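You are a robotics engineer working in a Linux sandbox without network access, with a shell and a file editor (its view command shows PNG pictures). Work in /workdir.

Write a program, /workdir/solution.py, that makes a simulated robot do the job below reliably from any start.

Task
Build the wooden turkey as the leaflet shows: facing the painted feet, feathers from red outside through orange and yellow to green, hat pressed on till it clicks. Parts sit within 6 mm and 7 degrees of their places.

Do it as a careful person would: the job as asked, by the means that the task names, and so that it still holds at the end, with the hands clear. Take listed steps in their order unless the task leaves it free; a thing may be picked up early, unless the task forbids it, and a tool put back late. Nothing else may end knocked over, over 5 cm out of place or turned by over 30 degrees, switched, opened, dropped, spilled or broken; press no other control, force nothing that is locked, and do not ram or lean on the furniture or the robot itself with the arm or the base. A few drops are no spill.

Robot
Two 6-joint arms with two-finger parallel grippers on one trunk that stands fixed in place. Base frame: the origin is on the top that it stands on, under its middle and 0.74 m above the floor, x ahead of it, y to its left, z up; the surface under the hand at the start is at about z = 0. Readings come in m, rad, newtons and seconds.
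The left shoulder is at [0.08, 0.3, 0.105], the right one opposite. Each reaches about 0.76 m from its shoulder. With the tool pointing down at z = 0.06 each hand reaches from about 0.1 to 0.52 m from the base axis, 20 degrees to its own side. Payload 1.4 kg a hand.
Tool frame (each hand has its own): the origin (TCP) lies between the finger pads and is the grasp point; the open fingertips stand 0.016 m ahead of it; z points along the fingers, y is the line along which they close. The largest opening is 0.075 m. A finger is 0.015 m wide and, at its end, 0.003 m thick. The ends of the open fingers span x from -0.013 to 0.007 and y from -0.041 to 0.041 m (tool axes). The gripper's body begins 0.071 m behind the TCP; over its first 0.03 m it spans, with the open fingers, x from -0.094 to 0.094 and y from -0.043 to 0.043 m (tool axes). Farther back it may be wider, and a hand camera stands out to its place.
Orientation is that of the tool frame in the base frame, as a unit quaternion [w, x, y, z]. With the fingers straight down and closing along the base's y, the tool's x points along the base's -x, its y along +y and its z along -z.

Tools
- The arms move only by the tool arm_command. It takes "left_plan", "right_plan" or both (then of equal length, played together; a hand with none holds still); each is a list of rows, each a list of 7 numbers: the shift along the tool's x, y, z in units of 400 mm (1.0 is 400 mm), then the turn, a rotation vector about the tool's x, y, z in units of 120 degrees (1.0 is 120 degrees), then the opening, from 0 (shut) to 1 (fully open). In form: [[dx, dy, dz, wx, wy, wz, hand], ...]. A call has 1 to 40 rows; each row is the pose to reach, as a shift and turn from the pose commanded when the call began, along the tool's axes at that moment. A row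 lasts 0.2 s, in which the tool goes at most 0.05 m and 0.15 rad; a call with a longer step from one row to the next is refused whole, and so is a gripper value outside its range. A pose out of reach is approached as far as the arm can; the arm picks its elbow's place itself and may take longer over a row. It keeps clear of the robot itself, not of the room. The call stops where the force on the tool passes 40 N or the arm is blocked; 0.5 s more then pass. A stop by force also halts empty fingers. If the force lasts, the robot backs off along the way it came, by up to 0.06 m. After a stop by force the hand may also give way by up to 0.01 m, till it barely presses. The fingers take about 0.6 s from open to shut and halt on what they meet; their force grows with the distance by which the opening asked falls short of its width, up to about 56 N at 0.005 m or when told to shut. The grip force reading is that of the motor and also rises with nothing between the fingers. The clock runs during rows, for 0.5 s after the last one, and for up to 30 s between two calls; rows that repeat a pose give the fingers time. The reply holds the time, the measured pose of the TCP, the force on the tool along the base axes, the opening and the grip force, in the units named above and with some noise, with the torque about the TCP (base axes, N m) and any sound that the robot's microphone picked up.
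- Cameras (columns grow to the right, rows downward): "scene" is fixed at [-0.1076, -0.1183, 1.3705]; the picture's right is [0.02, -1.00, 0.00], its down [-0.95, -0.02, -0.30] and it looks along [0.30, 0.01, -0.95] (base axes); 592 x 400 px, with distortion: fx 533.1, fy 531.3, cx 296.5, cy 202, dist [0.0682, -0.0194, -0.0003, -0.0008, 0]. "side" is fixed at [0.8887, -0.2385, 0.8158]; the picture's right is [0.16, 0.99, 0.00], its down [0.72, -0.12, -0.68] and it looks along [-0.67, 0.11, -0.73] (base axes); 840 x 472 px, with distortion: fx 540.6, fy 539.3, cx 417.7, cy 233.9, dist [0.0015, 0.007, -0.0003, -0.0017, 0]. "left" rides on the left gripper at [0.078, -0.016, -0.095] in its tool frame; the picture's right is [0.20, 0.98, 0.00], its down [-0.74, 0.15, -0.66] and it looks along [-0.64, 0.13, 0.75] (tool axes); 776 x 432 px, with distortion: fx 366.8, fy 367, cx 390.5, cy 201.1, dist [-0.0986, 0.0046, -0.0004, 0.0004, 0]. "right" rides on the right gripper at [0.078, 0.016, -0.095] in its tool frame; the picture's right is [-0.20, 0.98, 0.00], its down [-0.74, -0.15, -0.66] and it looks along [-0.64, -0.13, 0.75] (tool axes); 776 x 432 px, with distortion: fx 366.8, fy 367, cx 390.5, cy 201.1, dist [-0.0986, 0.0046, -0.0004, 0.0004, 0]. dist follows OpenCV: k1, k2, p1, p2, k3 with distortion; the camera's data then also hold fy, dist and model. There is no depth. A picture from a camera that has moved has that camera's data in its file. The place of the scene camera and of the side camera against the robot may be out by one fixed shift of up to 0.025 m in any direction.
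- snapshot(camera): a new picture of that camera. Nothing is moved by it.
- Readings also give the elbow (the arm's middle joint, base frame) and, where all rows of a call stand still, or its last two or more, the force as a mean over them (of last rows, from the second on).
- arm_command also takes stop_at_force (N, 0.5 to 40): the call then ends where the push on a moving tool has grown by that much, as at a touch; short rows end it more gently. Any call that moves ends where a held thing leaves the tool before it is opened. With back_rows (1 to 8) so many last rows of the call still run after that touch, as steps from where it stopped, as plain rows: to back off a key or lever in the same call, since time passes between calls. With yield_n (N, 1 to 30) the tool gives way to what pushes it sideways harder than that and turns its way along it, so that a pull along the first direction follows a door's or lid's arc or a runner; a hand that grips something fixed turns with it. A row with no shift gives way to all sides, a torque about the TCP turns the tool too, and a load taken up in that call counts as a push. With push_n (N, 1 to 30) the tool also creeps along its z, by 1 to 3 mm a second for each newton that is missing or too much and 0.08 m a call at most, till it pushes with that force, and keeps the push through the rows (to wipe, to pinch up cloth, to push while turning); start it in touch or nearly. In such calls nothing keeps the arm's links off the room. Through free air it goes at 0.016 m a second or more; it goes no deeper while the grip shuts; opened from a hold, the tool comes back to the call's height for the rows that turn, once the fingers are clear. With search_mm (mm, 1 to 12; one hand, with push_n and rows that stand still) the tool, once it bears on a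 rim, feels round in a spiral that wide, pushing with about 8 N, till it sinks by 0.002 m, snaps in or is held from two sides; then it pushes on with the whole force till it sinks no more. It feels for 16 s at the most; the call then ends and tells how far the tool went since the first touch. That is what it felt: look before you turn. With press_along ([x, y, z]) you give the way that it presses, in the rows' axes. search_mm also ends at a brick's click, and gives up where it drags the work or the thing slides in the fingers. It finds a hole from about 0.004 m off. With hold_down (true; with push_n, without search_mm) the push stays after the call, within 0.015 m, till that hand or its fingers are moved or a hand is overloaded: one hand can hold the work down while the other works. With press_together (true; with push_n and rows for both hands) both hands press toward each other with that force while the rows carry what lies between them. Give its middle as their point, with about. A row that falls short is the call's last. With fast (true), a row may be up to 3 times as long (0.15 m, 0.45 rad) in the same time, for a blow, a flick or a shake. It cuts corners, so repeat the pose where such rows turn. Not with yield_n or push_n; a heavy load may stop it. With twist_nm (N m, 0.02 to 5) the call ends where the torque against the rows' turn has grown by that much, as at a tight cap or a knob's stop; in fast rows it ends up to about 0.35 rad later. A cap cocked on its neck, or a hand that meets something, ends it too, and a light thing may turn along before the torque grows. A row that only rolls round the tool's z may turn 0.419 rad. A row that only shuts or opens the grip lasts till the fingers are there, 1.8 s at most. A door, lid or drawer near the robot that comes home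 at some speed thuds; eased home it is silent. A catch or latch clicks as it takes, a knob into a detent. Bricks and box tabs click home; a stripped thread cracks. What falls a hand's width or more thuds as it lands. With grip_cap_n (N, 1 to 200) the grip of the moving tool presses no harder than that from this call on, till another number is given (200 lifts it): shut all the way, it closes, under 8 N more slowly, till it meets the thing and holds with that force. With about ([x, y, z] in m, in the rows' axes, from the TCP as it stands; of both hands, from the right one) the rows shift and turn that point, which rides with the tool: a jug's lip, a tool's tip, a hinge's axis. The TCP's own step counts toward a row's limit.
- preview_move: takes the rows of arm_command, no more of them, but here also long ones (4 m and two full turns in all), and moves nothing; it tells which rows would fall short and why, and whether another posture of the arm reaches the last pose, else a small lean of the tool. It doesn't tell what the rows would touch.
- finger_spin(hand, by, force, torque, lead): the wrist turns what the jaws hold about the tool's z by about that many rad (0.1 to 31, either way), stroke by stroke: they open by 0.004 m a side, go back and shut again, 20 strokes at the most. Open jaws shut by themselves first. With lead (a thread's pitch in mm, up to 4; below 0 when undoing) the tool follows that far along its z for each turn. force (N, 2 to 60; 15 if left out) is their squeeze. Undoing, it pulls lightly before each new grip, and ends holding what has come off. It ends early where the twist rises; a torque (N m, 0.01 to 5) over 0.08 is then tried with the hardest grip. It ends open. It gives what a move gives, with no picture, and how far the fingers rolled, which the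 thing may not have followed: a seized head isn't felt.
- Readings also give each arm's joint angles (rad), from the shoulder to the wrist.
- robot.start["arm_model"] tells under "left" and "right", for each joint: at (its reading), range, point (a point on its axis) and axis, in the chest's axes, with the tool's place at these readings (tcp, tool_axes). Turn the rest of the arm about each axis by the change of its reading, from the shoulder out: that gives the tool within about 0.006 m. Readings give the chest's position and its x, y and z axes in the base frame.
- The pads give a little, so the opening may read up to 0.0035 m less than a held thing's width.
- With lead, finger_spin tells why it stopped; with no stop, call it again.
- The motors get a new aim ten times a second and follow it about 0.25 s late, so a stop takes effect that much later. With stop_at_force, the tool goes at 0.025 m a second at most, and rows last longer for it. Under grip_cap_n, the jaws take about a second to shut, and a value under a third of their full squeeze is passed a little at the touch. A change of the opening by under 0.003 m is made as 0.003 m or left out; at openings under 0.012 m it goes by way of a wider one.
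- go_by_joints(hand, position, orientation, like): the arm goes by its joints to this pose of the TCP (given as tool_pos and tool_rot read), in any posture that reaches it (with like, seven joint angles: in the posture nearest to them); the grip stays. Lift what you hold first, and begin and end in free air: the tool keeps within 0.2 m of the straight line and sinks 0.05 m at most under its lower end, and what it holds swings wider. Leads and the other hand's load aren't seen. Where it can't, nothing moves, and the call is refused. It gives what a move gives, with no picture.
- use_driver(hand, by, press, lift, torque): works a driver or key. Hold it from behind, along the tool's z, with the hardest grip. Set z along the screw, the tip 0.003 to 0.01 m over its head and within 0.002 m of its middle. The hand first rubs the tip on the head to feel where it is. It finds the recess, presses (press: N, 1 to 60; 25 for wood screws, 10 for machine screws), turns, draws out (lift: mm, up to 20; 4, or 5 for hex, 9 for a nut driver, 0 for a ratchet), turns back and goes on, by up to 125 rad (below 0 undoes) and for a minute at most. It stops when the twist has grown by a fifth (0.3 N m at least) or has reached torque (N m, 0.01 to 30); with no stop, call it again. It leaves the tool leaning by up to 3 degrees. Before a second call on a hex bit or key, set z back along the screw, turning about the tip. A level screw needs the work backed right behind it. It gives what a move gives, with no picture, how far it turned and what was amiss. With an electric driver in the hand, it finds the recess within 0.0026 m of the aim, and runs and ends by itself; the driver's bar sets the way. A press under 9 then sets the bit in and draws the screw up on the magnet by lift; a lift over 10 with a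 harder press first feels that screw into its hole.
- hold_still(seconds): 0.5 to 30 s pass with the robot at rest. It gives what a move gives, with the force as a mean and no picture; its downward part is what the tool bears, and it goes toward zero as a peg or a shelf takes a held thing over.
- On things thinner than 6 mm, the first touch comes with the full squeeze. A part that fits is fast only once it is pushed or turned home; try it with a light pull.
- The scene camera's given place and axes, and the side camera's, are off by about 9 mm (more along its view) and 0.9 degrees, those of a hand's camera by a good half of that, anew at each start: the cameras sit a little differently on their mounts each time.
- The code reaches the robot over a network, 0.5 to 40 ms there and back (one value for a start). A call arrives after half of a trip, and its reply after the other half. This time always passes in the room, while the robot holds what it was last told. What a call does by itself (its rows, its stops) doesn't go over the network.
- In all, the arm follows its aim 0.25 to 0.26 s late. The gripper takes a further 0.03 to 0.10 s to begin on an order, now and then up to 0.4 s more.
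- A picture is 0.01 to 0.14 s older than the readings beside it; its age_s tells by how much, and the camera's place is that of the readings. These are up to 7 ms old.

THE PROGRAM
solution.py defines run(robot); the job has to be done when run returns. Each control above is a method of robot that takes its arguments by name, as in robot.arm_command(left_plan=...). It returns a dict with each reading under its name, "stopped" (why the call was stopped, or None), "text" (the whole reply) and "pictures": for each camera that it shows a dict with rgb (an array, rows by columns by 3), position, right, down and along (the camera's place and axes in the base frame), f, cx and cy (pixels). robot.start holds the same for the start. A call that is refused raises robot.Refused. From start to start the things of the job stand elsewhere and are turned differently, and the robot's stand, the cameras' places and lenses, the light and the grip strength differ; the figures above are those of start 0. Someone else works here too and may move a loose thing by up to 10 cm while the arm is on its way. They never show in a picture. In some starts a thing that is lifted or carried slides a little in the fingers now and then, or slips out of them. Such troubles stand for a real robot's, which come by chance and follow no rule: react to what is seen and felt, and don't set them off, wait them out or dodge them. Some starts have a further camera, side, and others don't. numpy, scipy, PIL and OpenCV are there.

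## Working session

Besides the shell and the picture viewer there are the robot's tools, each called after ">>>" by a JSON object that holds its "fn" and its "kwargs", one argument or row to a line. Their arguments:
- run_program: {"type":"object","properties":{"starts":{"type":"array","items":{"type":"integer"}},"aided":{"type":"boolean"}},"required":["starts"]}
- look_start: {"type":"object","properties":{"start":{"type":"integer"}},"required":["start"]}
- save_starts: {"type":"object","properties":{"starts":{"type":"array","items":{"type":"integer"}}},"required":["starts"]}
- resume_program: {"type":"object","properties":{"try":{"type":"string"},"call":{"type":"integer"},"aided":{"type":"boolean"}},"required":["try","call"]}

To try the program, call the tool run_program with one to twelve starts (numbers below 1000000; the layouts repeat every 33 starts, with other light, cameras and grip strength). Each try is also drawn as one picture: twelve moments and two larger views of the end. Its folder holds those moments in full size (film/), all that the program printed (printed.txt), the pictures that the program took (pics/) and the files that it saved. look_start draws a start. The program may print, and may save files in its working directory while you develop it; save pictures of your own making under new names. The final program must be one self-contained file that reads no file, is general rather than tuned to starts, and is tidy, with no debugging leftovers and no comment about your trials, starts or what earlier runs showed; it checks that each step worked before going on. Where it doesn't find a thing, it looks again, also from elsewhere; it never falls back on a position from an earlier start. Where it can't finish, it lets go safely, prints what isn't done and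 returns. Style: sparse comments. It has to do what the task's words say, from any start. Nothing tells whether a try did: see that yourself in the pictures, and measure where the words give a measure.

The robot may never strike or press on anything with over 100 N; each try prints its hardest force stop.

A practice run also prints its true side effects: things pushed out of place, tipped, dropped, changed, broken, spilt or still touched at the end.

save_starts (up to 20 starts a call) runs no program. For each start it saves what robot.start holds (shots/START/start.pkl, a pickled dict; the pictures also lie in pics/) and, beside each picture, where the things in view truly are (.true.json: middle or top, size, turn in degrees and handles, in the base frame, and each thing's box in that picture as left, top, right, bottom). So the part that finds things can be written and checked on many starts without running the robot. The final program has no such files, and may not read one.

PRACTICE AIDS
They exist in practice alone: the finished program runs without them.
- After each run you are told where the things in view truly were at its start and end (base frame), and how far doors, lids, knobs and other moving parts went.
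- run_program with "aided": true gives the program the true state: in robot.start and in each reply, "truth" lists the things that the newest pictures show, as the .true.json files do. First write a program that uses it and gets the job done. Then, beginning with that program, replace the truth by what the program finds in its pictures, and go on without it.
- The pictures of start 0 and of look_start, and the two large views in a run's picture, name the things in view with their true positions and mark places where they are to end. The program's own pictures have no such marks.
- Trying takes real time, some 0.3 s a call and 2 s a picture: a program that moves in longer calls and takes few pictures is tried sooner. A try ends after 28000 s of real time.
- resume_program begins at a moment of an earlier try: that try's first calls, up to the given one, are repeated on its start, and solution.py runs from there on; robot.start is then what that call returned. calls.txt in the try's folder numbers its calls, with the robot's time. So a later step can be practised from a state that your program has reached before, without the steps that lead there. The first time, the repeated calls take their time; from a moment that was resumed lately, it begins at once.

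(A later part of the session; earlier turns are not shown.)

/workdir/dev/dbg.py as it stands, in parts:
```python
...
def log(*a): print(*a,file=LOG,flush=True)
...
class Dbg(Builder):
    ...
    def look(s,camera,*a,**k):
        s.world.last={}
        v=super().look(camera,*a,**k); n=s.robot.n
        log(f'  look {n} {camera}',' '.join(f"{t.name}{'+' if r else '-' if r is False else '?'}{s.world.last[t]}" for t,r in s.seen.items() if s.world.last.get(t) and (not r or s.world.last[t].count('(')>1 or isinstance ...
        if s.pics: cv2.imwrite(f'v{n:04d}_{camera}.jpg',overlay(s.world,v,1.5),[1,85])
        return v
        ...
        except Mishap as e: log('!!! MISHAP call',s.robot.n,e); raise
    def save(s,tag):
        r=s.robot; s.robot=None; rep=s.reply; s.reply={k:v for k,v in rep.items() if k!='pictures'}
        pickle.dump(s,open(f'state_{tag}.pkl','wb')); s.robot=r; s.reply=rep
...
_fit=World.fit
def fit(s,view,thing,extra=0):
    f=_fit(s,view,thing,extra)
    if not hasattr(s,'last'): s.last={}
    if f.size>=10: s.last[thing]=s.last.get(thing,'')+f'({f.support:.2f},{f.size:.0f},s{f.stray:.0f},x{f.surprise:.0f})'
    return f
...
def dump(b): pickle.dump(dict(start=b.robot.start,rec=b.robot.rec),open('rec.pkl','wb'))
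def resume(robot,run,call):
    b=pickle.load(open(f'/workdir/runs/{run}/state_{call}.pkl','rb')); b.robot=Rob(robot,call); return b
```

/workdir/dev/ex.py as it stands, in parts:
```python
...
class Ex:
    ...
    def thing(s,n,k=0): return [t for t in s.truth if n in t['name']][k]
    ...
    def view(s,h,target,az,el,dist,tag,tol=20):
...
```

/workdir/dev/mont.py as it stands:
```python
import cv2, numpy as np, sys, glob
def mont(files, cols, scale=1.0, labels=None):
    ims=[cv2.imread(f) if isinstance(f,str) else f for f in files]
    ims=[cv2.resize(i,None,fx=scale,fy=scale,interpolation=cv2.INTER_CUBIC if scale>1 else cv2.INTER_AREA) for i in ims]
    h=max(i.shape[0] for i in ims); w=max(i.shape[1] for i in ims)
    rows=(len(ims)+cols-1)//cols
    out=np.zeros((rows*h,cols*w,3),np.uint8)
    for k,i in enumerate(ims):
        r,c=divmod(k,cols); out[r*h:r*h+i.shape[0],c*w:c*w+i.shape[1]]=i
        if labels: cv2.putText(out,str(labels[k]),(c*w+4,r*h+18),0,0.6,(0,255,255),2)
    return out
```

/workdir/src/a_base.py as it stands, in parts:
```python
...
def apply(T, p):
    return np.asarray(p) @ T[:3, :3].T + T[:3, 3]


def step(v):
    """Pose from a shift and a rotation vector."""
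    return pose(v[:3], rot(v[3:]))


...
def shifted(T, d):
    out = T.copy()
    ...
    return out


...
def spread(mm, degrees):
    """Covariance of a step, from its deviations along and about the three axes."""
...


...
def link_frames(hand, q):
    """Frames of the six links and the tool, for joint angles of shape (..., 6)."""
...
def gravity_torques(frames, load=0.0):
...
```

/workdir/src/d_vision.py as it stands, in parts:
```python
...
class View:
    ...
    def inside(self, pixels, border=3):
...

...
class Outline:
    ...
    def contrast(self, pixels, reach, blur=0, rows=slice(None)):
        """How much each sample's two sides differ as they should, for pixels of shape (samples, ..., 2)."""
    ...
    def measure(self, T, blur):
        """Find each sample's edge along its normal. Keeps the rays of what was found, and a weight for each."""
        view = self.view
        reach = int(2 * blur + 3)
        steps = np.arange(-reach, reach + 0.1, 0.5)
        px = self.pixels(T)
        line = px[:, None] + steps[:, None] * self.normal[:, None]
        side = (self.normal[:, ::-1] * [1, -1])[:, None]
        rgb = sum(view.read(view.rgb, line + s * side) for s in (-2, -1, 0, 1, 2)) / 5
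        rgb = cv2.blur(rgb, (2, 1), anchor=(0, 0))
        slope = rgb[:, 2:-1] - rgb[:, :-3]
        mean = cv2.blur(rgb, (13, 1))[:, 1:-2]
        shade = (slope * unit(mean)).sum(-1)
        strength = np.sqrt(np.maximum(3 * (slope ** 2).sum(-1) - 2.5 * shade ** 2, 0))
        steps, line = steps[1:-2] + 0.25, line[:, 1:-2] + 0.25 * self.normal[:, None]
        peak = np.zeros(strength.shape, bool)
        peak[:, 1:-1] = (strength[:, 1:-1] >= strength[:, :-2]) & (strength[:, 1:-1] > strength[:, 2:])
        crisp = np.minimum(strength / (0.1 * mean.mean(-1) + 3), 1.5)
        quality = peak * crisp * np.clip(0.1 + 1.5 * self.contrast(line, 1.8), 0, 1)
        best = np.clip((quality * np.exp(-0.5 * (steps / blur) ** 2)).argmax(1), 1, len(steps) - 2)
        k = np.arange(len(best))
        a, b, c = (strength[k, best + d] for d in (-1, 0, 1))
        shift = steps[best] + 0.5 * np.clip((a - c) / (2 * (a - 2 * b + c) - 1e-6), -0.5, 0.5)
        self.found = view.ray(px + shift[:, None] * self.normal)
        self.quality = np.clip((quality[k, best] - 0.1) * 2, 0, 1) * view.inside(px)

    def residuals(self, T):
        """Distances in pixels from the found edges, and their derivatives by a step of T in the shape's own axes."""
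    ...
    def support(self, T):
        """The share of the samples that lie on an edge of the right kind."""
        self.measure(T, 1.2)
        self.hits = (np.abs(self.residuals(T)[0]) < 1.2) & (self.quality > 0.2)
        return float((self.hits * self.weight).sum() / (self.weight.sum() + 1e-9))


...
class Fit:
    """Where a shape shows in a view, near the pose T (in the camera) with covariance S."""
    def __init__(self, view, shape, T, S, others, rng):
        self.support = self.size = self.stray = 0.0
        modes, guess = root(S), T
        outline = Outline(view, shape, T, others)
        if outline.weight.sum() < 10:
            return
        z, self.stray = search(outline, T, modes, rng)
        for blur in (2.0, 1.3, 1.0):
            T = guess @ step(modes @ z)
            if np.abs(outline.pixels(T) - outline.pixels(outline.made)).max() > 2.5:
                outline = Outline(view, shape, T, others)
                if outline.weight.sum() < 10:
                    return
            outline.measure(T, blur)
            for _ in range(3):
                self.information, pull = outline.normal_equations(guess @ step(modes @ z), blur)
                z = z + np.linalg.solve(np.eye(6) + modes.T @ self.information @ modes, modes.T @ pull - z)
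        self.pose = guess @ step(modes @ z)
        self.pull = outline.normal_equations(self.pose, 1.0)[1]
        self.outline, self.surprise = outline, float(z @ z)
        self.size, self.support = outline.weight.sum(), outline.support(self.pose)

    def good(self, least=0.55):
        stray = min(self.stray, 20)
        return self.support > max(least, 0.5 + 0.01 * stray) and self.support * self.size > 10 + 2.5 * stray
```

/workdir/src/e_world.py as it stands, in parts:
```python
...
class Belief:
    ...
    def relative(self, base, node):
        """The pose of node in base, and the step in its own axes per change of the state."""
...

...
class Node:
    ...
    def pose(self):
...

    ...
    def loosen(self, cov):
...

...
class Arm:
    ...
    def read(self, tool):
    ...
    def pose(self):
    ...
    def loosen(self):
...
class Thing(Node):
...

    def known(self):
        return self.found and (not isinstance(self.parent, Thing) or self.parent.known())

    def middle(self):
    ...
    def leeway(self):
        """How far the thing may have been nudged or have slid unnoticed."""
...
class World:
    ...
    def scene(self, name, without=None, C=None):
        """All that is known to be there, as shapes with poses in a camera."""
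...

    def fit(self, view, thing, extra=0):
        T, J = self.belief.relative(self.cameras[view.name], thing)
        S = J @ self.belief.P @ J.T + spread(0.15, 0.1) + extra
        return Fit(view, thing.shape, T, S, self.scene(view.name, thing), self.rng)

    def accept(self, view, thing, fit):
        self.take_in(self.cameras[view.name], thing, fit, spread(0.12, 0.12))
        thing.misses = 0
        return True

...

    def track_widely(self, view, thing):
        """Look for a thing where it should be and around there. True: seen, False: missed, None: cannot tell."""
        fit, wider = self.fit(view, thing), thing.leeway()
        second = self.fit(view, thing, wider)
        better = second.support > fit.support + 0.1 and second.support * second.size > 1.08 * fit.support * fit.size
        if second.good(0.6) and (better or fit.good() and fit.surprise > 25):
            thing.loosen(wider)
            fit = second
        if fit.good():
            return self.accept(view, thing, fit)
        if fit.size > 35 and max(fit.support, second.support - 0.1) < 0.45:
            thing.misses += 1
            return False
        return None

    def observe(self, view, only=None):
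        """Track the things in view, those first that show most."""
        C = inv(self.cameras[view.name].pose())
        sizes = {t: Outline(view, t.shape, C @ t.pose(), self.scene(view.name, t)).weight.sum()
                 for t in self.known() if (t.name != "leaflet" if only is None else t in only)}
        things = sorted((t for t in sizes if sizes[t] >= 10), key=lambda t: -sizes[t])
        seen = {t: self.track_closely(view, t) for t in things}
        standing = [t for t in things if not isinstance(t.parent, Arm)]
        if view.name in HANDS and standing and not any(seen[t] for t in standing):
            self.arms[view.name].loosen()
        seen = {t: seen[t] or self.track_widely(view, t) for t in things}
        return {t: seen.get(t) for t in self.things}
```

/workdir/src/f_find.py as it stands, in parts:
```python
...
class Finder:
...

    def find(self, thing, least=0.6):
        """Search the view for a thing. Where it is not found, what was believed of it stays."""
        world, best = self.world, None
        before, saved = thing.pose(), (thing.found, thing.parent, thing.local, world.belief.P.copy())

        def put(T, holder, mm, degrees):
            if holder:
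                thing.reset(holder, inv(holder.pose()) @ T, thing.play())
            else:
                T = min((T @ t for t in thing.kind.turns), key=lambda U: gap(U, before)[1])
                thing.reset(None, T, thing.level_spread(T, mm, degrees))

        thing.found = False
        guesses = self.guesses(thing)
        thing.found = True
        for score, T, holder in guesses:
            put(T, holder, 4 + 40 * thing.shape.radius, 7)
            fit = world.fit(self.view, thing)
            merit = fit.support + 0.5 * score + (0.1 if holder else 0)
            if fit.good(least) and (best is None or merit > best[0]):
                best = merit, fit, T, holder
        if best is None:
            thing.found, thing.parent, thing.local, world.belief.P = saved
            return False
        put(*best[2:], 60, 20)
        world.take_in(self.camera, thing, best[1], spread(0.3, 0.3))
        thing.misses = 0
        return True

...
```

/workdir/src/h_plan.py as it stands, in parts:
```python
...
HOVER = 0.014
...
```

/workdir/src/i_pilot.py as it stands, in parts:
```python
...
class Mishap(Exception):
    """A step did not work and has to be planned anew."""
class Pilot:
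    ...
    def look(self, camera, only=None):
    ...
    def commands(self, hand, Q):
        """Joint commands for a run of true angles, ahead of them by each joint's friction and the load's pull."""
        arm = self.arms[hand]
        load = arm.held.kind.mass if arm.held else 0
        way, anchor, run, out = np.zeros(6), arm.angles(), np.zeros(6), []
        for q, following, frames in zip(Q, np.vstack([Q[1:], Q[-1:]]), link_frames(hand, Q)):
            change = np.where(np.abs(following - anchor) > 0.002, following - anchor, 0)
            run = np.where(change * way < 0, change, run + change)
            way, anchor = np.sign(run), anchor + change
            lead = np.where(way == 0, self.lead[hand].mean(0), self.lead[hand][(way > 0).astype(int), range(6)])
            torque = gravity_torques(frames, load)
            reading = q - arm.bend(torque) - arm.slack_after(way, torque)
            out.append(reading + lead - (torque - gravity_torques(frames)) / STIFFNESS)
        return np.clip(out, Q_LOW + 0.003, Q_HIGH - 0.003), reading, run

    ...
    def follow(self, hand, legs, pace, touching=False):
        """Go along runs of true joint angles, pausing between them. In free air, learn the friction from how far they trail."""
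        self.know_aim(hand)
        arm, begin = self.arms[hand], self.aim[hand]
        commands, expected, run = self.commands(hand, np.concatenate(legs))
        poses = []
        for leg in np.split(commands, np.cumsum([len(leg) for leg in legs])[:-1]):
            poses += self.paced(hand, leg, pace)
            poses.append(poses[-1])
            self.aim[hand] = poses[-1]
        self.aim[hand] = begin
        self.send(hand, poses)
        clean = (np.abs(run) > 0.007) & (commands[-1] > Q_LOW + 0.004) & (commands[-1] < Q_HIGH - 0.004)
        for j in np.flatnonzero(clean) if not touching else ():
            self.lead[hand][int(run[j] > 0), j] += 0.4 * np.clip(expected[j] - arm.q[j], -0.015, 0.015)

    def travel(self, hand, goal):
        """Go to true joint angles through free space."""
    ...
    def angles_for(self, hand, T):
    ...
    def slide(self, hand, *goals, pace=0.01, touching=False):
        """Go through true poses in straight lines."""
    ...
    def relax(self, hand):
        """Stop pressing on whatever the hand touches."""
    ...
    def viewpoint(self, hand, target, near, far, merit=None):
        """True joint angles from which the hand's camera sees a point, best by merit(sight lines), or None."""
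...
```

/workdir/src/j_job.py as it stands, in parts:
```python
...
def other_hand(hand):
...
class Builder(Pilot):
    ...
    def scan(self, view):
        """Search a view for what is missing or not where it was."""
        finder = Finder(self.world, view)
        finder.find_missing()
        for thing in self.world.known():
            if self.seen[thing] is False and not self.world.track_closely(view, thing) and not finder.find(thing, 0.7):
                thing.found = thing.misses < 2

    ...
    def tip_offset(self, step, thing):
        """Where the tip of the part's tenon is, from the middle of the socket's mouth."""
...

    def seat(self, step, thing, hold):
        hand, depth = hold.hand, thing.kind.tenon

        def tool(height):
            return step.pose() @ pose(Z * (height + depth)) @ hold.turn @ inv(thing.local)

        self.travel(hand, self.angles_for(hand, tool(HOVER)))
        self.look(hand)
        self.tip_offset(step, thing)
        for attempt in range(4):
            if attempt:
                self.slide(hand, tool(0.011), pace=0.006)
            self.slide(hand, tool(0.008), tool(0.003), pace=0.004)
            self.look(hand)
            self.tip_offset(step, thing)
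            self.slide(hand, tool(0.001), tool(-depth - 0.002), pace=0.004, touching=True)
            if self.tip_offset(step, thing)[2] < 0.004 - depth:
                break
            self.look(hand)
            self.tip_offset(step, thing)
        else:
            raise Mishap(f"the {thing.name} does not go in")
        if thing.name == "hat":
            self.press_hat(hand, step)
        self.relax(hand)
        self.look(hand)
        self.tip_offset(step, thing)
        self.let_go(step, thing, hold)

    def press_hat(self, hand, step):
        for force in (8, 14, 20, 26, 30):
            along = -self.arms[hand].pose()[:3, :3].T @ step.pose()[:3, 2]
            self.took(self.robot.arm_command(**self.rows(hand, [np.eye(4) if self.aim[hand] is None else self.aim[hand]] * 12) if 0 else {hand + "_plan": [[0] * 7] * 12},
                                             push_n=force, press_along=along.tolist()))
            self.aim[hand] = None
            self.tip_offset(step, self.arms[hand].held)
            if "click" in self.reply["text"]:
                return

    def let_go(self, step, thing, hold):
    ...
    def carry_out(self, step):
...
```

```bash
cd /workdir; cat runs/$(ls runs | tail -1)/log.txt | cut -c1-230
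```

```text
  look 7 scene  [14 seen]
  look 8 side wing+(0.55,49,s1,x0)(0.55,49,s1,x0)(0.55,49,s1,x0) wing+(0.62,47,s1,x0)(0.62,47,s1,x0)(0.62,47,s1,x0) [16 seen]
  look 11 left  [8 seen]
  look 14 left  [4 seen]
  look 19 right  [4 seen]
  look 22 right wing+(0.78,90,s0,x0)(0.79,91,s0,x0)(0.78,91,s2,x0) [5 seen]
missing [] head[-0.9  0.2  6.8]-179.9,-6.1
=== step 0 tail call 24 t=32.2 real 30
 > pick call 24 tail right at [-11.5   0.   54.9] z[ 5.  0. -9.] w24 open54 cost0.4
  look 29 right body+(0.73,170,s2,x2)(0.75,170,s1,x1)(0.75,169,s9,x0) wing+(0.74,209,s3,x1)(0.74,208,s1,x2)(0.73,208,s5,x0) wing+(0.67,125,s0,x2)(0.67,125,s0,x1)(0.63,125,s2,x0) head+(0.71,28,s1,x2)(0.71,28,s1,x2)(0.71,28,s7,x1) [
  look 32 right tail+(0.78,146,s4,x1)(0.76,146,s1,x2)(0.75,144,s7,x1) body+(0.71,140,s1,x3)(0.71,139,s0,x3)(0.71,139,s11,x1) wing+(0.76,206,s2,x1)(0.75,206,s1,x0)(0.76,206,s5,x0) wing+(0.70,180,s1,x1)(0.72,180,s0,x2)(0.72,180,s3,x
  look 39 right rack+(0.77,130,s2,x3)(0.77,130,s0,x1)(0.77,130,s11,x0) tail+(0.61,146,s2,x3)(0.61,145,s2,x3)(0.60,147,s10,x0) body+(0.68,131,s1,x1)(0.69,128,s1,x1)(0.69,129,s12,x0) wing+(0.75,209,s2,x1)(0.75,210,s4,x0)(0.77,211,s6
 > seat call 39 tail right at [-11.5   0.   54.6] z[ 5. -0. -9.] w24 open54 cost0.1
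  look 42 right tail+(0.66,196,s1,x0)(0.66,197,s1,x0)(0.67,192,s10,x0) wing+(0.70,137,s1,x0)(0.70,137,s1,x0)(0.71,137,s4,x0) [4 seen]
    tip call 42 [ 4.8  1.4 10.1] rot [ 0.3 -0.8  0.1] sd [0.4 0.2 0.2] F [2.2, 1.7, -0.4]
  look 45 right tail+(0.63,196,s1,x0)(0.63,199,s1,x0)(0.63,194,s10,x0) wing+(0.55,91,s0,x0)(0.55,91,s0,x0)(0.54,91,s5,x0) [4 seen]
    tip call 45 [0.6 0.  3.4] rot [-0.1 -0.   0.3] sd [0.3 0.2 0.2] F [-0.3, -0.5, -0.1]
    tip call 47 [ -1.    0.5 -13.9] rot [ 0.1  0.1 -0.3] sd [0.8 0.8 0.6] F [-0.9, 0.2, 3.9]
  look 49 right tail+(0.65,198,s1,x0)(0.66,200,s1,x0)(0.64,195,s10,x0) wing?(0.50,78,s0,x1)(0.50,78,s0,x1)(0.52,78,s5,x0) [3 seen]
    tip call 49 [ -0.9   0.1 -13.1] rot [-0.   0.  -0.4] sd [0.3 0.1 0.2] F [0.6, 0.2, -0.1]
 > let_go call 49 
  look 54 right tail+(0.72,196,s4,x2)(0.72,196,s3,x1)(0.72,193,s6,x1) [4 seen]
    tip call 54 [ -0.1  -0.  -14.2] rot [-0.1 -0.  -0.4] sd [0.3 0.2 0.3] F [0.4, -0.5, 1.3]
=== step 1 body call 54 t=64.6 real 66
 > pick call 54 body right at [-10.4   0.   80.6] z[  3.   0. -10.] w36 open66 cost0.3
  look 59 right  [5 seen]
  look 62 right  [5 seen]
  look 69 right body+(0.69,153,s2,x1)(0.68,155,s2,x1)(0.73,200,s9,x0) wing?(0.45,17,s0,x0)(0.45,17,s0,x0)(0.38,14,s2,x7) [4 seen]
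 > seat call 69 body right at [-9.2 -0.  80.4] z[  3.  -0. -10.] w36 open66 cost0.9
  look 72 right tail+(0.78,166,s1,x3)(0.76,166,s1,x2)(0.74,166,s5,x1) body+(0.58,154,s1,x1)(0.58,154,s1,x1)(0.56,200,s9,x0) wing+(0.71,24,s0,x0)(0.72,25,s0,x0)(0.68,25,s4,x0) [5 seen]
    tip call 72 [ 2.1 -1.3 18.7] rot [-0.7  0.1 -0.1] sd [0.3 0.2 0.3] F [-0.7, -2.1, -2.7]
  look 75 right tail+(0.70,170,s1,x1)(0.69,168,s1,x1)(0.68,168,s5,x1) body?(0.46,154,s1,x0)(0.46,154,s1,x0)(0.55,140,s9,x0) [3 seen]
    tip call 75 [1.2 0.2 4.4] rot [-0.2  0.1  0.6] sd [0.3 0.2 0.3] F [0.4, 0.2, 0.5]
    tip call 77 [ -0.9   1.1 -14.5] rot [ 0.2  0.3 -0.3] sd [0.8 0.9 0.5] F [0.5, 1.3, 3.1]
  look 79 right tail+(0.62,184,s2,x1)(0.62,183,s1,x1)(0.62,183,s6,x1) body-(0.43,154,s1,x1)(0.43,154,s1,x1)(0.49,199,s9,x1) [3 seen]
    tip call 79 [ -0.1   0.8 -13.9] rot [ 0.1  0.2 -0.3] sd [0.3 0.2 0.3] F [0.3, 0.6, 1.5]
 > let_go call 79 
  look 84 right body+(0.66,169,s3,x1)(0.64,184,s3,x1)(0.62,184,s4,x0) [5 seen]
    tip call 84 [ -0.   -0.  -15.4] rot [-0.4 -0.2 -0. ] sd [0.3 0.2 0.4] F [0.3, 0.2, 0.6]
=== step 2 wing call 84 t=95.9 real 101
 > pick call 84 wing right at [ 4.  0. 21.] z[  0.   0. -10.] w6 open36 cost0.2
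  look 89 right head+(0.63,201,s1,x0)(0.63,201,s0,x1)(0.63,201,s7,x0) [4 seen]
  look 92 right wing+(0.74,118,s0,x1)(0.74,118,s0,x1)(0.77,118,s3,x0) head?(0.54,202,s1,x2)(0.54,202,s0,x2)(0.54,202,s8,x0) [3 seen]
  look 99 right wing+(0.88,135,s1,x7) head+(0.59,200,s1,x3)(0.59,200,s1,x3)(0.59,200,s7,x0) [3 seen]
 > seat call 99 wing right at [ 3.2  0.1 20.9] z[  0.   0. -10.] w6 open36 cost0.2
  look 102 right tail+(0.74,160,s1,x1)(0.77,158,s1,x1)(0.77,158,s3,x0) wing+(0.73,134,s1,x1)(0.73,134,s1,x1)(0.77,133,s4,x0) [5 seen]
    tip call 102 [ 5.2  1.  11.8] rot [0.2 0.1 0.1] sd [0.5 0.2 0.6] F [0.8, -1.7, 0.1]
  look 105 right tail+(0.71,194,s1,x3)(0.72,196,s1,x1)(0.71,196,s3,x0) wing+(0.87,133,s1,x0) [5 seen]
    tip call 105 [-2.6  0.2  6. ] rot [-0.1  0.1  0.2] sd [0.4 0.2 0.5] F [-0.6, 0.8, 1.1]
    tip call 107 [-9.3  1.7 -4.1] rot [-1.3  0.4  2.6] sd [0.8 0.8 0.7] F [-17.5, -0.7, 16.6]
  look 108 right stand+(0.59,51,s1,x2)(0.94,50,s0,x6)(0.96,47,s8,x0) tail+(0.71,179,s2,x8)(0.64,197,s1,x5)(0.70,179,s3,x1) body?(0.42,159,s1,x11)(0.43,155,s1,x11)(0.57,164,s4,x8) wing+(0.90,126,s1,x1) [4 seen]
    tip call 108 [-10.7   2.5  -2.3] rot [-1.4  0.6  3. ] sd [0.4 0.2 0.5] F [-17.5, -0.7, 16.6]
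  look 113 right tail+(0.66,194,s2,x2)(0.65,194,s1,x2)(0.66,194,s3,x1) body+(0.65,113,s1,x2)(0.66,114,s1,x2)(0.72,112,s4,x1) wing+(0.80,132,s1,x0) [5 seen]
    tip call 113 [-2.3  1.4  5.2] rot [0.  0.2 0. ] sd [0.4 0.2 0.5] F [-1.0, 1.4, 0.9]
    tip call 115 [ -7.7  -2.7 -14. ] rot [-1.   0.7  0. ] sd [0.8 0.9 0.7] F [-4.3, 0.0, 6.4]
  look 116 right stand+(0.30,53,s1,x1)(0.30,53,s1,x1)(0.69,55,s10,x4) tail-(0.04,171,s1,x0)(0.04,171,s1,x0)(0.25,145,s3,x17) body-(0.09,164,s1,x7)(0.11,171,s1,x7)(0.49,175,s4,x12) wing+(0.92,125,s1,x0) [3 seen]
    tip call 116 [-1.3  2.4 -2.6] rot [-2.5  0.7  1.4] sd [0.8 0.5 1.5] F [-4.3, 0.0, 6.4]
  look 121 right tail+(0.69,181,s3,x11)(0.70,171,s1,x4)(0.66,189,s3,x1) body+(0.61,118,s1,x12)(0.64,118,s1,x4)(0.62,130,s3,x1) wing+(0.76,132,s1,x0)(0.76,132,s1,x0)(0.81,132,s4,x2) [5 seen]
    tip call 121 [2.2 4.6 5.3] rot [-0.2  0.   0.3] sd [0.4 0.2 0.5] F [-0.7, 2.4, -0.2]
    tip call 123 [ -8.4  -5.7 -15.6] rot [-1.3  0.7 -0.9] sd [0.8 0.9 0.7] F [-6.1, 0.9, 7.0]
  look 124 right stand-(0.13,52,s1,x3)(0.13,52,s1,x3)(0.54,63,s10,x5) tail-(0.11,144,s1,x2)(0.10,144,s1,x2)(0.14,144,s3,x5) body-(0.01,129,s1,x1)(0.01,129,s1,x1)(0.13,173,s3,x7) wing+(0.85,126,s1,x0) [2 seen]
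    tip call 124 [ -9.6  -4.  -14.8] rot [-1.2  0.8 -0.7] sd [0.7 0.5 0.7] F [-6.1, 0.9, 7.0]
  look 129 right stand+(0.09,54,s1,x1)(0.09,54,s1,x0)(0.62,76,s9,x5) tail-(0.08,168,s2,x1)(0.06,172,s1,x3)(0.11,185,s3,x2) body-(0.07,115,s1,x1)(0.09,112,s1,x1)(0.26,133,s4,x19) wing+(0.77,132,s1,x0)(0.77,132,s1,x0)(0.88,137,s4,x2
    tip call 129 [ 7.7 11.2 16.8] rot [-3.7  3.1  2.7] sd [0.8 0.5 1.2] F [-1.0, 1.8, 0.6]
    tip call 131 [ 5.3  5.  -5. ] rot [-0.7 -1.9  3.9] sd [1.1 0.9 1.4] F [-13.6, 1.9, 12.9]
  look 132 right tail+(0.63,187,s1,x7)(0.59,185,s1,x5)(0.63,185,s3,x2) body+(0.65,98,s1,x7)(0.66,99,s1,x4)(0.66,113,s4,x5) wing+(0.86,128,s1,x1) [5 seen]
    tip call 132 [ 4.5  4.  -3.9] rot [-1.1 -1.9  4.3] sd [0.5 0.2 0.8] F [-13.6, 1.9, 12.9]
!!! MISHAP call 132 the wing does not go in
time 166.5377151966095 148.28614830970764 132 147.3
```

```bash
cd /workdir/dev; python - <<'EOF'
from mont import *
d='../runs/016_start0/'
cv2.imwrite('/tmp/m.jpg',mont([d+'v0105_right.jpg',d+'v0108_right.jpg'],1,1.0))
EOF
```

```text
(no output)
```

View /tmp/m.jpg

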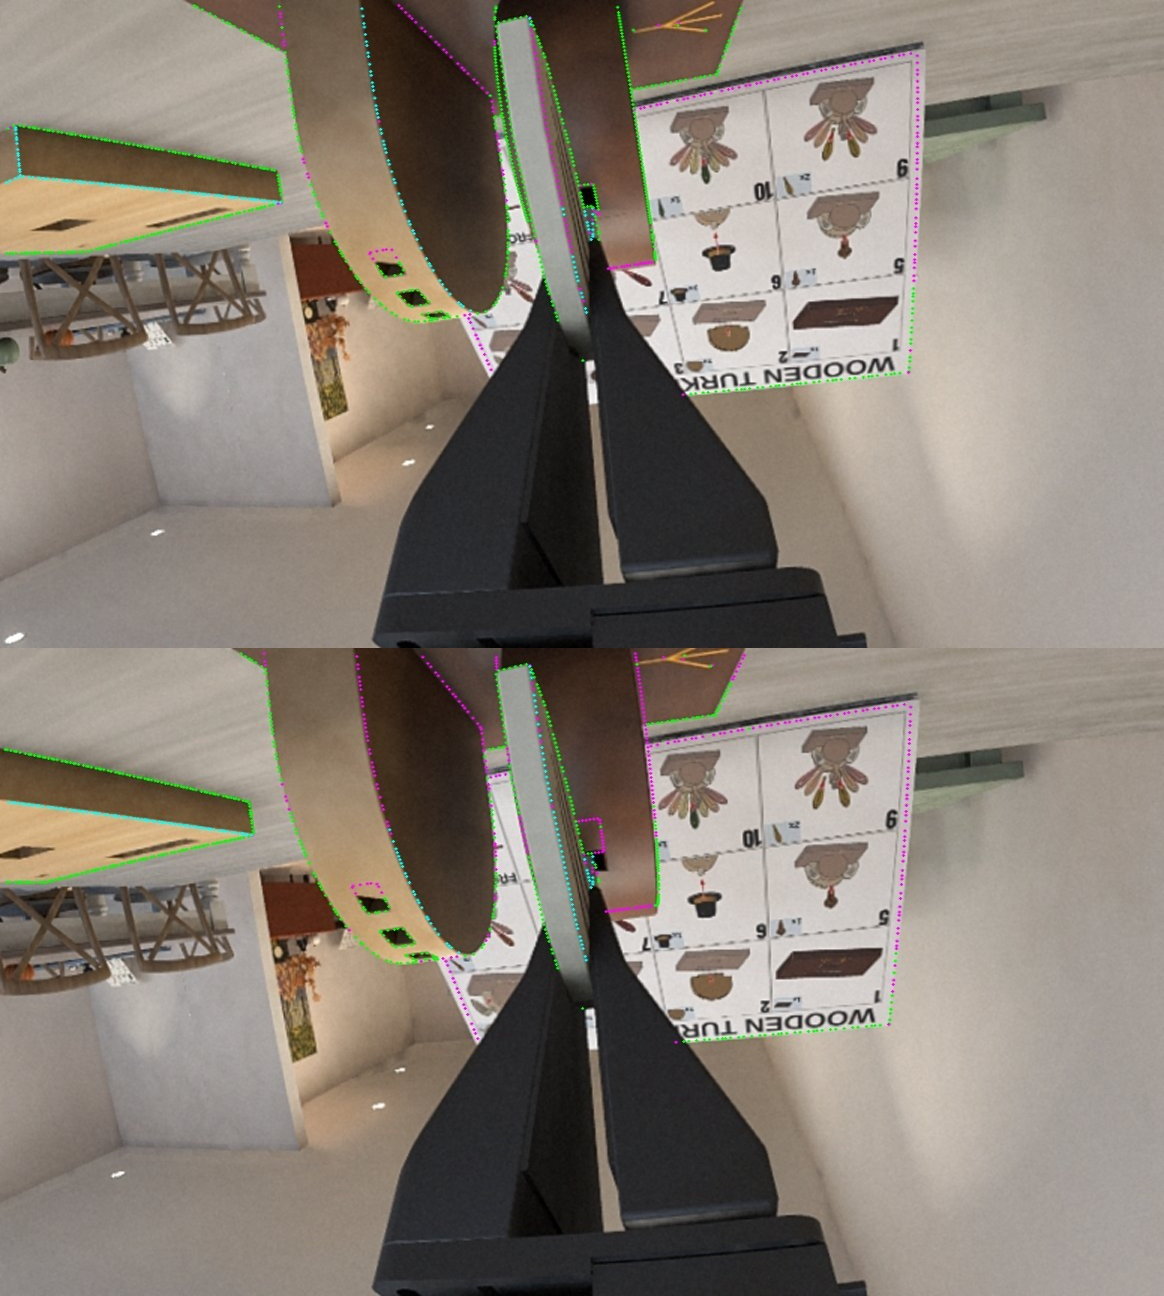

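```bash
cd /workdir/dev; python - <<'EOF'
from mont import *
d='../runs/016_start0/'
cv2.imwrite('/tmp/m.jpg',mont([d+'v0075_right.jpg',d+'v0092_right.jpg'],1,1.0))
EOF
```

```text
(no output)
```

View /tmp/m.jpg

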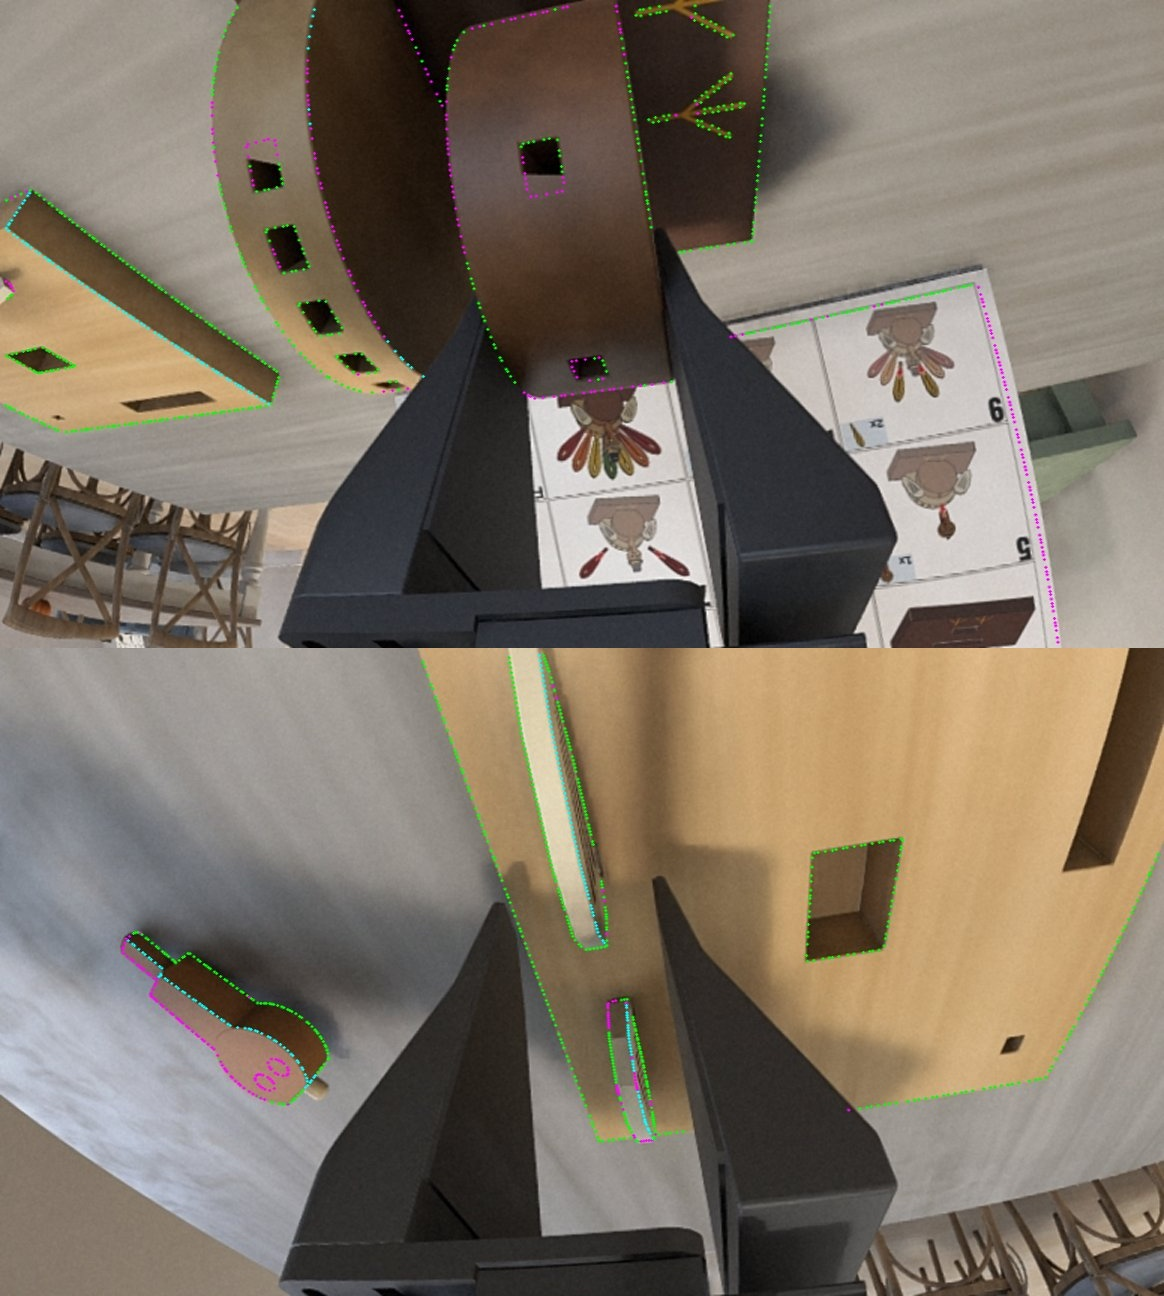

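```bash
cd /workdir/dev; ls ../runs/016_start0/pics | head -40 | tr '\n' ' '; python - <<'EOF'
from mont import *
import pickle
R=pickle.load(open('../runs/016_start0/rec.pkl','rb'))
P={n:o['pictures']['right']['rgb'][...,::-1] for n,name,kw,o in R['rec'] if name=='snapshot' and kw['camera']=='right'}
def crop(n,x,y,r=32):
    im=P[n][max(0,y-r):y+r,x-r:x+r].astype(np.float32); im=(im/np.percentile(im,98)).clip(0,1)**0.55*255
    return cv2.resize(im.astype(np.uint8),(384,384),interpolation=cv2.INTER_CUBIC)
cv2.imwrite('/tmp/m.jpg',mont([crop(75,361,110),crop(75,176,112),crop(75,190,166),crop(32,371,192),crop(39,374,232),crop(75,392,244)],3))
cv2.imwrite('/tmp/m2.jpg',mont([P[n] for n in (59,62,84,69)],2,0.9))
EOF
```

```text
000_left.json 000_left.png 000_right.json 000_right.png 000_scene.json 000_scene.png 000_side.json 000_side.png 009_scene.json 009_scene.png 010_side.json 010_side.png 013_left.json 013_left.png 017_left.json 017_left.png 023_right.json 023_right.png 026_right.json 026_right.png 035_right.json 035_right.png 038_right.json 038_right.png 046_right.json 046_right.png 050_right.json 050_right.png 053_right.json 053_right.png 058_right.json 058_right.png 063_right.json 063_right.png 070_right.json 070_right.png 073_right.json 073_right.png 081_right.json 081_right.png 
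```

View /tmp/m.jpg

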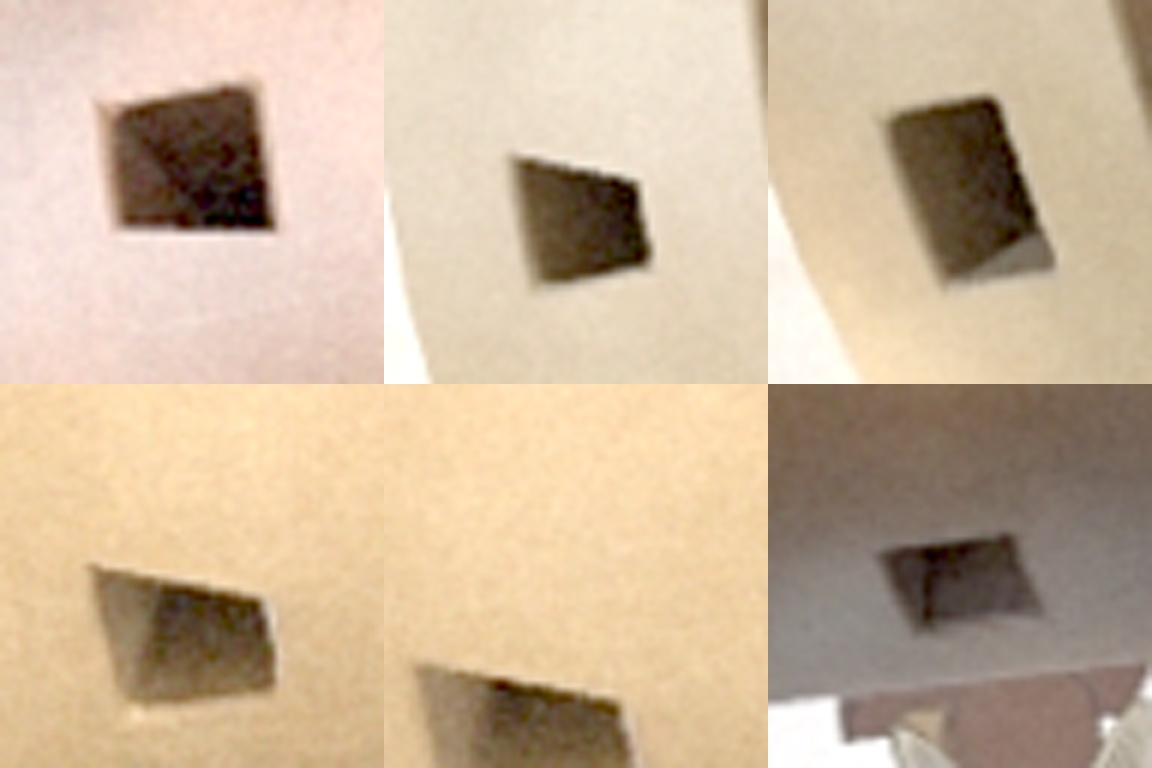

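View /tmp/m2.jpg

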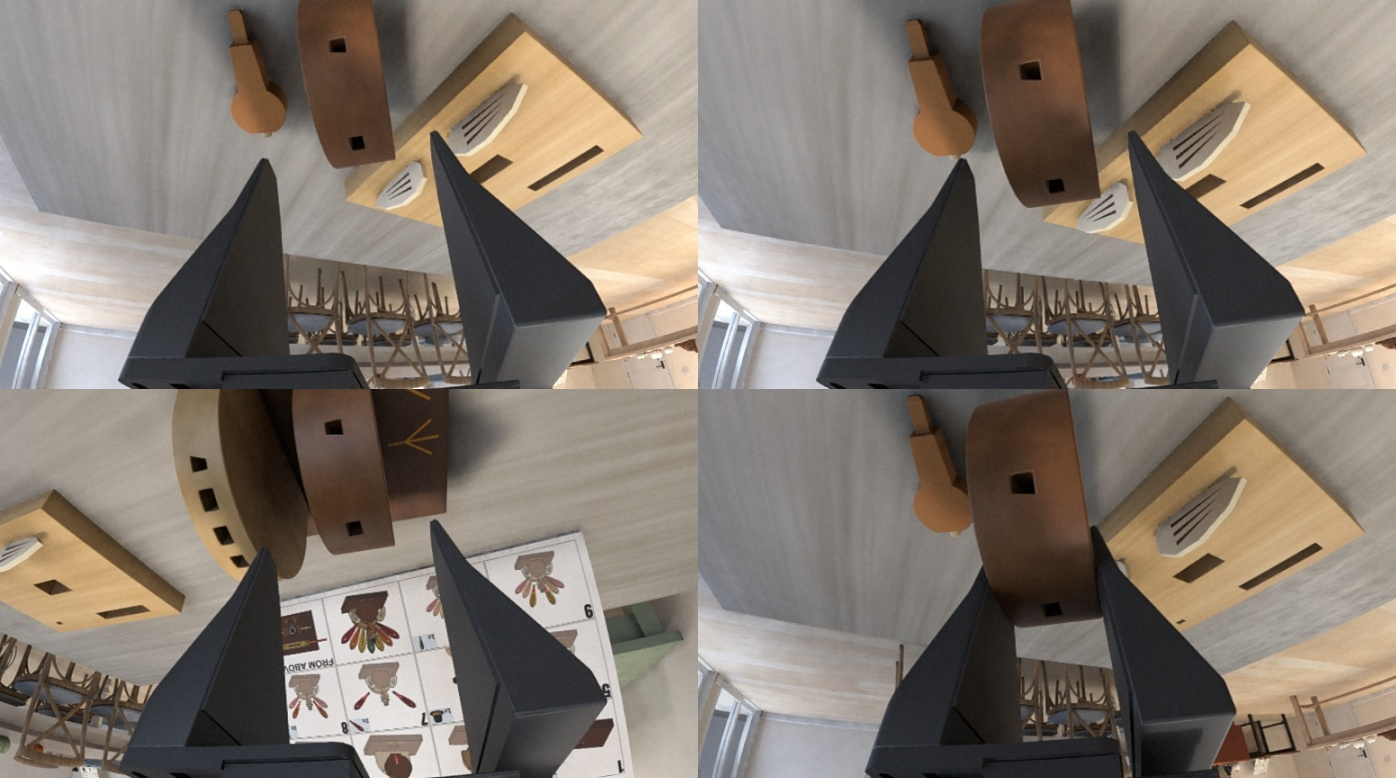

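```bash
cd /workdir; cat > dev/ed.py <<'EOF'
def sub(path,a,b,cnt=1):
    path='/workdir/'+path; s=open(path).read(); assert a in s,(path,a[:70]); open(path,'w').write(s.replace(a,b,cnt))
def between(path,a,b,new):
    path='/workdir/'+path; s=open(path).read(); i=s.index(a); j=s.index(b,i+1) if b else len(s); open(path,'w').write(s[:i]+new+s[j:])
EOF
cd dev; python - <<'EOF'
from ed import *
V='src/d_vision.py'
sub(V,'''        quality = peak * crisp * np.clip(0.1 + 1.5 * self.contrast(line, 1.8), 0, 1)
''','''        contrast = self.contrast(line, 1.8)
        quality = peak * crisp * np.clip(0.25 + 1.5 * contrast, 0, 1)
''')
sub(V,'''        self.quality = np.clip((quality[k, best] - 0.1) * 2, 0, 1) * view.inside(px)
''','''        self.quality = np.clip((quality[k, best] - 0.1) * 2, 0, 1) * view.inside(px)
        self.painted = contrast[k, best] > 0.05
''')
sub(V,'''        """The share of the samples that lie on an edge of the right kind."""''','''        """The shares of the samples that lie on an edge, and on one with the right paint."""''')
sub(V,'''        return float((self.hits * self.weight).sum() / (self.weight.sum() + 1e-9))''','''        return [float(hits @ self.weight / self.weight.sum()) for hits in (self.hits, self.hits & self.painted)]''')
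sub(V,"self.support = self.size = self.stray = 0.0","self.support = self.painted = self.size = self.stray = 0.0")
sub(V,"        self.size, self.support = outline.weight.sum(), outline.support(self.pose)","        self.size, (self.support, self.painted) = outline.weight.sum(), outline.support(self.pose)")
between(V,"    def good(self",None,'''    def good(self, least=0.58):
        stray = min(self.stray, 20)
        return (self.support > max(least, 0.55 + 0.01 * stray) and self.painted > 0.25 + 0.015 * stray
                and self.support * self.size > 10 + 2.5 * stray)
''')
W='src/e_world.py'
between(W,"    def fit(self, view","    def accept",'''    def fit(self, view, thing):
        T, J = self.belief.relative(self.cameras[view.name], thing)
        return Fit(view, thing.shape, T, J @ self.belief.P @ J.T + spread(0.15, 0.1), self.scene(view.name, thing), self.rng)

''')
between(W,"    def track_widely","    def observe",'''    def track_widely(self, view, thing, seen):
        """Look for a thing where it should be and around there. True: seen, False: missed, None: cannot tell."""
        fit, saved = self.fit(view, thing), self.belief.P.copy()
        for loose in thing.chain():
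            if seen.get(loose):
                break
            loose.loosen(loose.leeway())
        second = self.fit(view, thing)
        better = second.support > fit.support + 0.1 and second.support * second.size > 1.08 * fit.support * fit.size
        if second.good(0.65) and (better or fit.good() and fit.surprise > 25):
            return self.accept(view, thing, second)
        self.belief.P = saved
        if fit.good():
            return self.accept(view, thing, fit)
        if fit.size > 35 and max(fit.support, second.support - 0.15) < 0.45:
            thing.misses += 1
            return False
        return None

''')
sub(W,'''        seen = {t: seen[t] or self.track_widely(view, t) for t in things}
''','''        for thing in things:
            seen[thing] = seen[thing] or self.track_widely(view, thing, seen)
''')
sub(W,'''    def known(self):
        return self.found and (not isinstance(self.parent, Thing) or self.parent.known())
''','''    def chain(self):
        """The thing and those that it stands in."""
        return [self] + (self.parent.chain() if isinstance(self.parent, Thing) else [])

    def known(self):
        return all(t.found for t in self.chain())
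''')
sub('src/f_find.py',"merit = fit.support + 0.5 * score + (0.1 if holder else 0)\n            if fit.good(least) and","merit = (fit.support + fit.painted + score) / 2 + (0.1 if holder else 0)\n            if fit.good(least) and fit.painted > least - 0.15 and")
sub('src/f_find.py',"def find(self, thing, least=0.6)","def find(self, thing, least=0.65)")
sub('src/j_job.py',"finder.find(thing, 0.7)","finder.find(thing, 0.75)")
sub('dev/dbg.py','''def fit(s,view,thing,extra=0):
    f=_fit(s,view,thing,extra)''','''def fit(s,view,thing):
    f=_fit(s,view,thing)''')
sub('dev/dbg.py',"({f.support:.2f},{f.size:.0f},","({f.support*100:.0f}/{f.painted*100:.0f},{f.size:.0f},")
sub('dev/dbg.py',"(not r or s.world.last[t].count('(')>1 or isinstance(t.parent,Arm))","(not r or isinstance(t.parent,Arm) or s.world.last[t].count('(')>1 and int(s.world.last[t][1:].split('/')[0])<62)")
sub('dev/dbg.py',"    def save(s,tag):",'''    def follow(s,hand,legs,pace,touching=False):
        cm,ex,run=s.commands(hand,np.concatenate(legs)); super().follow(hand,legs,pace,touching); a=s.arms[hand]
        if not touching: print(hand,*(cm[-1]-a.q),*run,*a.torques,*gravity_torques(link_frames(hand,a.q)),*(ex-a.q),file=open('lags.txt','a'))
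    def save(s,tag):''')
P='src/i_pilot.py'
sub(P,"clean = (np.abs(run) > 0.007) &","clean = (run != 0) &")
sub(P,"+= 0.4 * np.clip(","+= 0.5 * np.clip(")
sub(P,"np.abs(following - anchor) > 0.002","np.abs(following - anchor) > 0.0015")
J='src/j_job.py'
between(J,"    def seat(self","    def press_hat",'''    def helper_view(self, step, hand):
        """Let the free hand's camera see the socket from the front or the back."""
        T = step.pose()
        q = self.viewpoint(hand, apply(T, 0.012 * Z), 0.17, 0.3, lambda sight: 2.5 * np.abs(sight @ T[:3, 1]))
        if q is not None:
            self.travel(hand, q)
        return q is not None

    def seat(self, step, thing, hold):
        hand, depth = hold.hand, thing.kind.tenon
        eyes = [hand]

        def tool(height, aside=(0, 0)):
            return step.pose() @ pose([*aside, height + depth]) @ hold.turn @ inv(thing.local)

        def enter(aside):
            self.slide(hand, tool(0.009, aside), tool(0.006, aside), pace=0.004)
            for eye in eyes:
                self.look(eye)
                self.tip_offset(step, thing)
            for height in (0.0035, 0.002, 0.002, 0.002, 0.002):
                self.slide(hand, tool(height, aside), pace=0.004)
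                if np.abs(self.tip_offset(step, thing)[:2] - aside).max() < 0.0008 and height < 0.003:
                    break
            for height in (-0.003, -0.007):
                self.slide(hand, tool(height, aside), pace=0.004, touching=True)
                offset = self.tip_offset(step, thing)
                if offset[2] > height + 0.0028 or np.abs(offset[:2] - aside).max() > 0.004:
                    return False
            return True

        self.travel(hand, self.angles_for(hand, tool(HOVER)))
        self.look(hand)
        self.tip_offset(step, thing)
        if depth > 0.015 and self.helper_view(step, other_hand(hand)):
            eyes.append(other_hand(hand))
        for aside in np.array([(0, 0), (0, 0), (0, 0), (1.3, 0), (-1.3, 0), (0, 1.3), (0, -1.3)]) / 1000:
            if enter(aside):
                break
            self.slide(hand, shifted(self.arms[hand].pose(), 0.011 * step.pose()[:3, 2]), pace=0.006)
            for shaken in step.owner.chain():
                shaken.loosen(0.1 * shaken.leeway())
        else:
            raise Mishap(f"the {thing.name} does not go in")
        self.slide(hand, tool(-depth - 0.001), pace=0.004, touching=True)
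        self.tip_offset(step, thing)
        if thing.name == "hat":
            self.press_hat(hand, step)
        self.relax(hand)
        for eye in eyes:
            self.look(eye)
            self.tip_offset(step, thing)
        self.let_go(step, thing, hold)
        for eye in eyes[1:]:
            self.look(eye)
            self.tip_offset(step, thing)

''')
EOF
cat > ../solution.py <<'EOF'
import sys; sys.path.insert(0,'/workdir/dev')
from dbg import *
def run(robot):
    b=resume(robot,'016_start0',84)
    try:
        for st in b.steps[2:4]:
            try: b.carry_out(st)
            except Mishap:
                if any(a.held for a in b.arms.values()): break
    except Exception: log(traceback.format_exc())
    b.save('end'); dump(b); log('time',time.time()-b.robot.t0,b.robot.spent,b.robot.n,b.reply['t'])
EOF
cat > /workdir/dev/L <<'EOF'
#!/bin/bash
cd /workdir/runs; d=${1:-$(ls | tail -1)}; echo $d; cut -c1-${W:-200} $d*/log.txt
EOF
chmod +x /workdir/dev/L
```

```text
(no output)
```

>>> {"fn": "resume_program", "kwargs": {
  "try": "016_start0",
  "call": 84
}}

```text
start 0: the program ran to its end; ended at 192 s after 122 calls; force stops 0; side effects: tk wing0 is still touched; picture: runs/017_start0/film.png
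truly, at the start (base frame, m): turkey stand middle [0.328, -0.109, 0.013], turned 173.0 degrees; tail block middle [0.464, -0.456, 0.069], turned -95.0 degrees; turkey body middle [0.202, -0.429, 0.053], turned 127.0 degrees; turkey wing middle [0.316, -0.429, 0.032], turned 85.0 degrees; turkey wing middle [0.306, -0.537, 0.032], turned -95.0 degrees; turkey head middle [0.15, -0.488, 0.009], turned 29.0 degrees; red feather middle [0.235, 0.199, 0.076], turned -117.0 degrees; orange feather middle [0.351, 0.231, 0.076], turned -117.0 degrees; yellow feather middle [0.279, 0.086, 0.076], turned -117.0 degrees; green feather middle [0.253, 0.244, 0.076], turned -117.0 degrees; yellow feather middle [0.327, 0.183, 0.076], turned -117.0 degrees; orange feather middle [0.21, 0.151, 0.076], turned -117.0 degrees; red feather middle [0.303, 0.134, 0.076], turned -117.0 degrees; turkey hat middle [0.17, -0.149, 0.015], turned 123.0 degrees; feather holder middle [0.272, 0.18, 0.011], turned -117.0 degrees; parts holder middle [0.386, -0.49, 0.013], turned -95.0 degrees
truly, at the end (base frame, m): turkey stand middle [0.328, -0.109, 0.013], turned 173.0 degrees; tail block middle [0.323, -0.153, 0.069], turned -8.0 degrees; turkey body middle [0.33, -0.094, 0.065], turned 173.0 degrees; turkey wing middle [0.248, -0.085, 0.101], turned 175.0 degrees; turkey wing middle [0.306, -0.537, 0.032], turned -95.0 degrees; turkey head middle [0.15, -0.488, 0.009], turned 29.0 degrees; red feather middle [0.235, 0.199, 0.076], turned -117.0 degrees; orange feather middle [0.351, 0.231, 0.076], turned -117.0 degrees; yellow feather middle [0.279, 0.086, 0.076], turned -117.0 degrees; green feather middle [0.253, 0.244, 0.076], turned -117.0 degrees; yellow feather middle [0.327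, 0.183, 0.076], turned -117.0 degrees; orange feather middle [0.21, 0.151, 0.076], turned -117.0 degrees; red feather middle [0.303, 0.134, 0.076], turned -117.0 degrees; turkey hat middle [0.17, -0.149, 0.015], turned 123.0 degrees; feather holder middle [0.272, 0.18, 0.011], turned -117.0 degrees; turkey leaflet middle [0.643, -0.107, 0.133], turned -89.0 degrees
```

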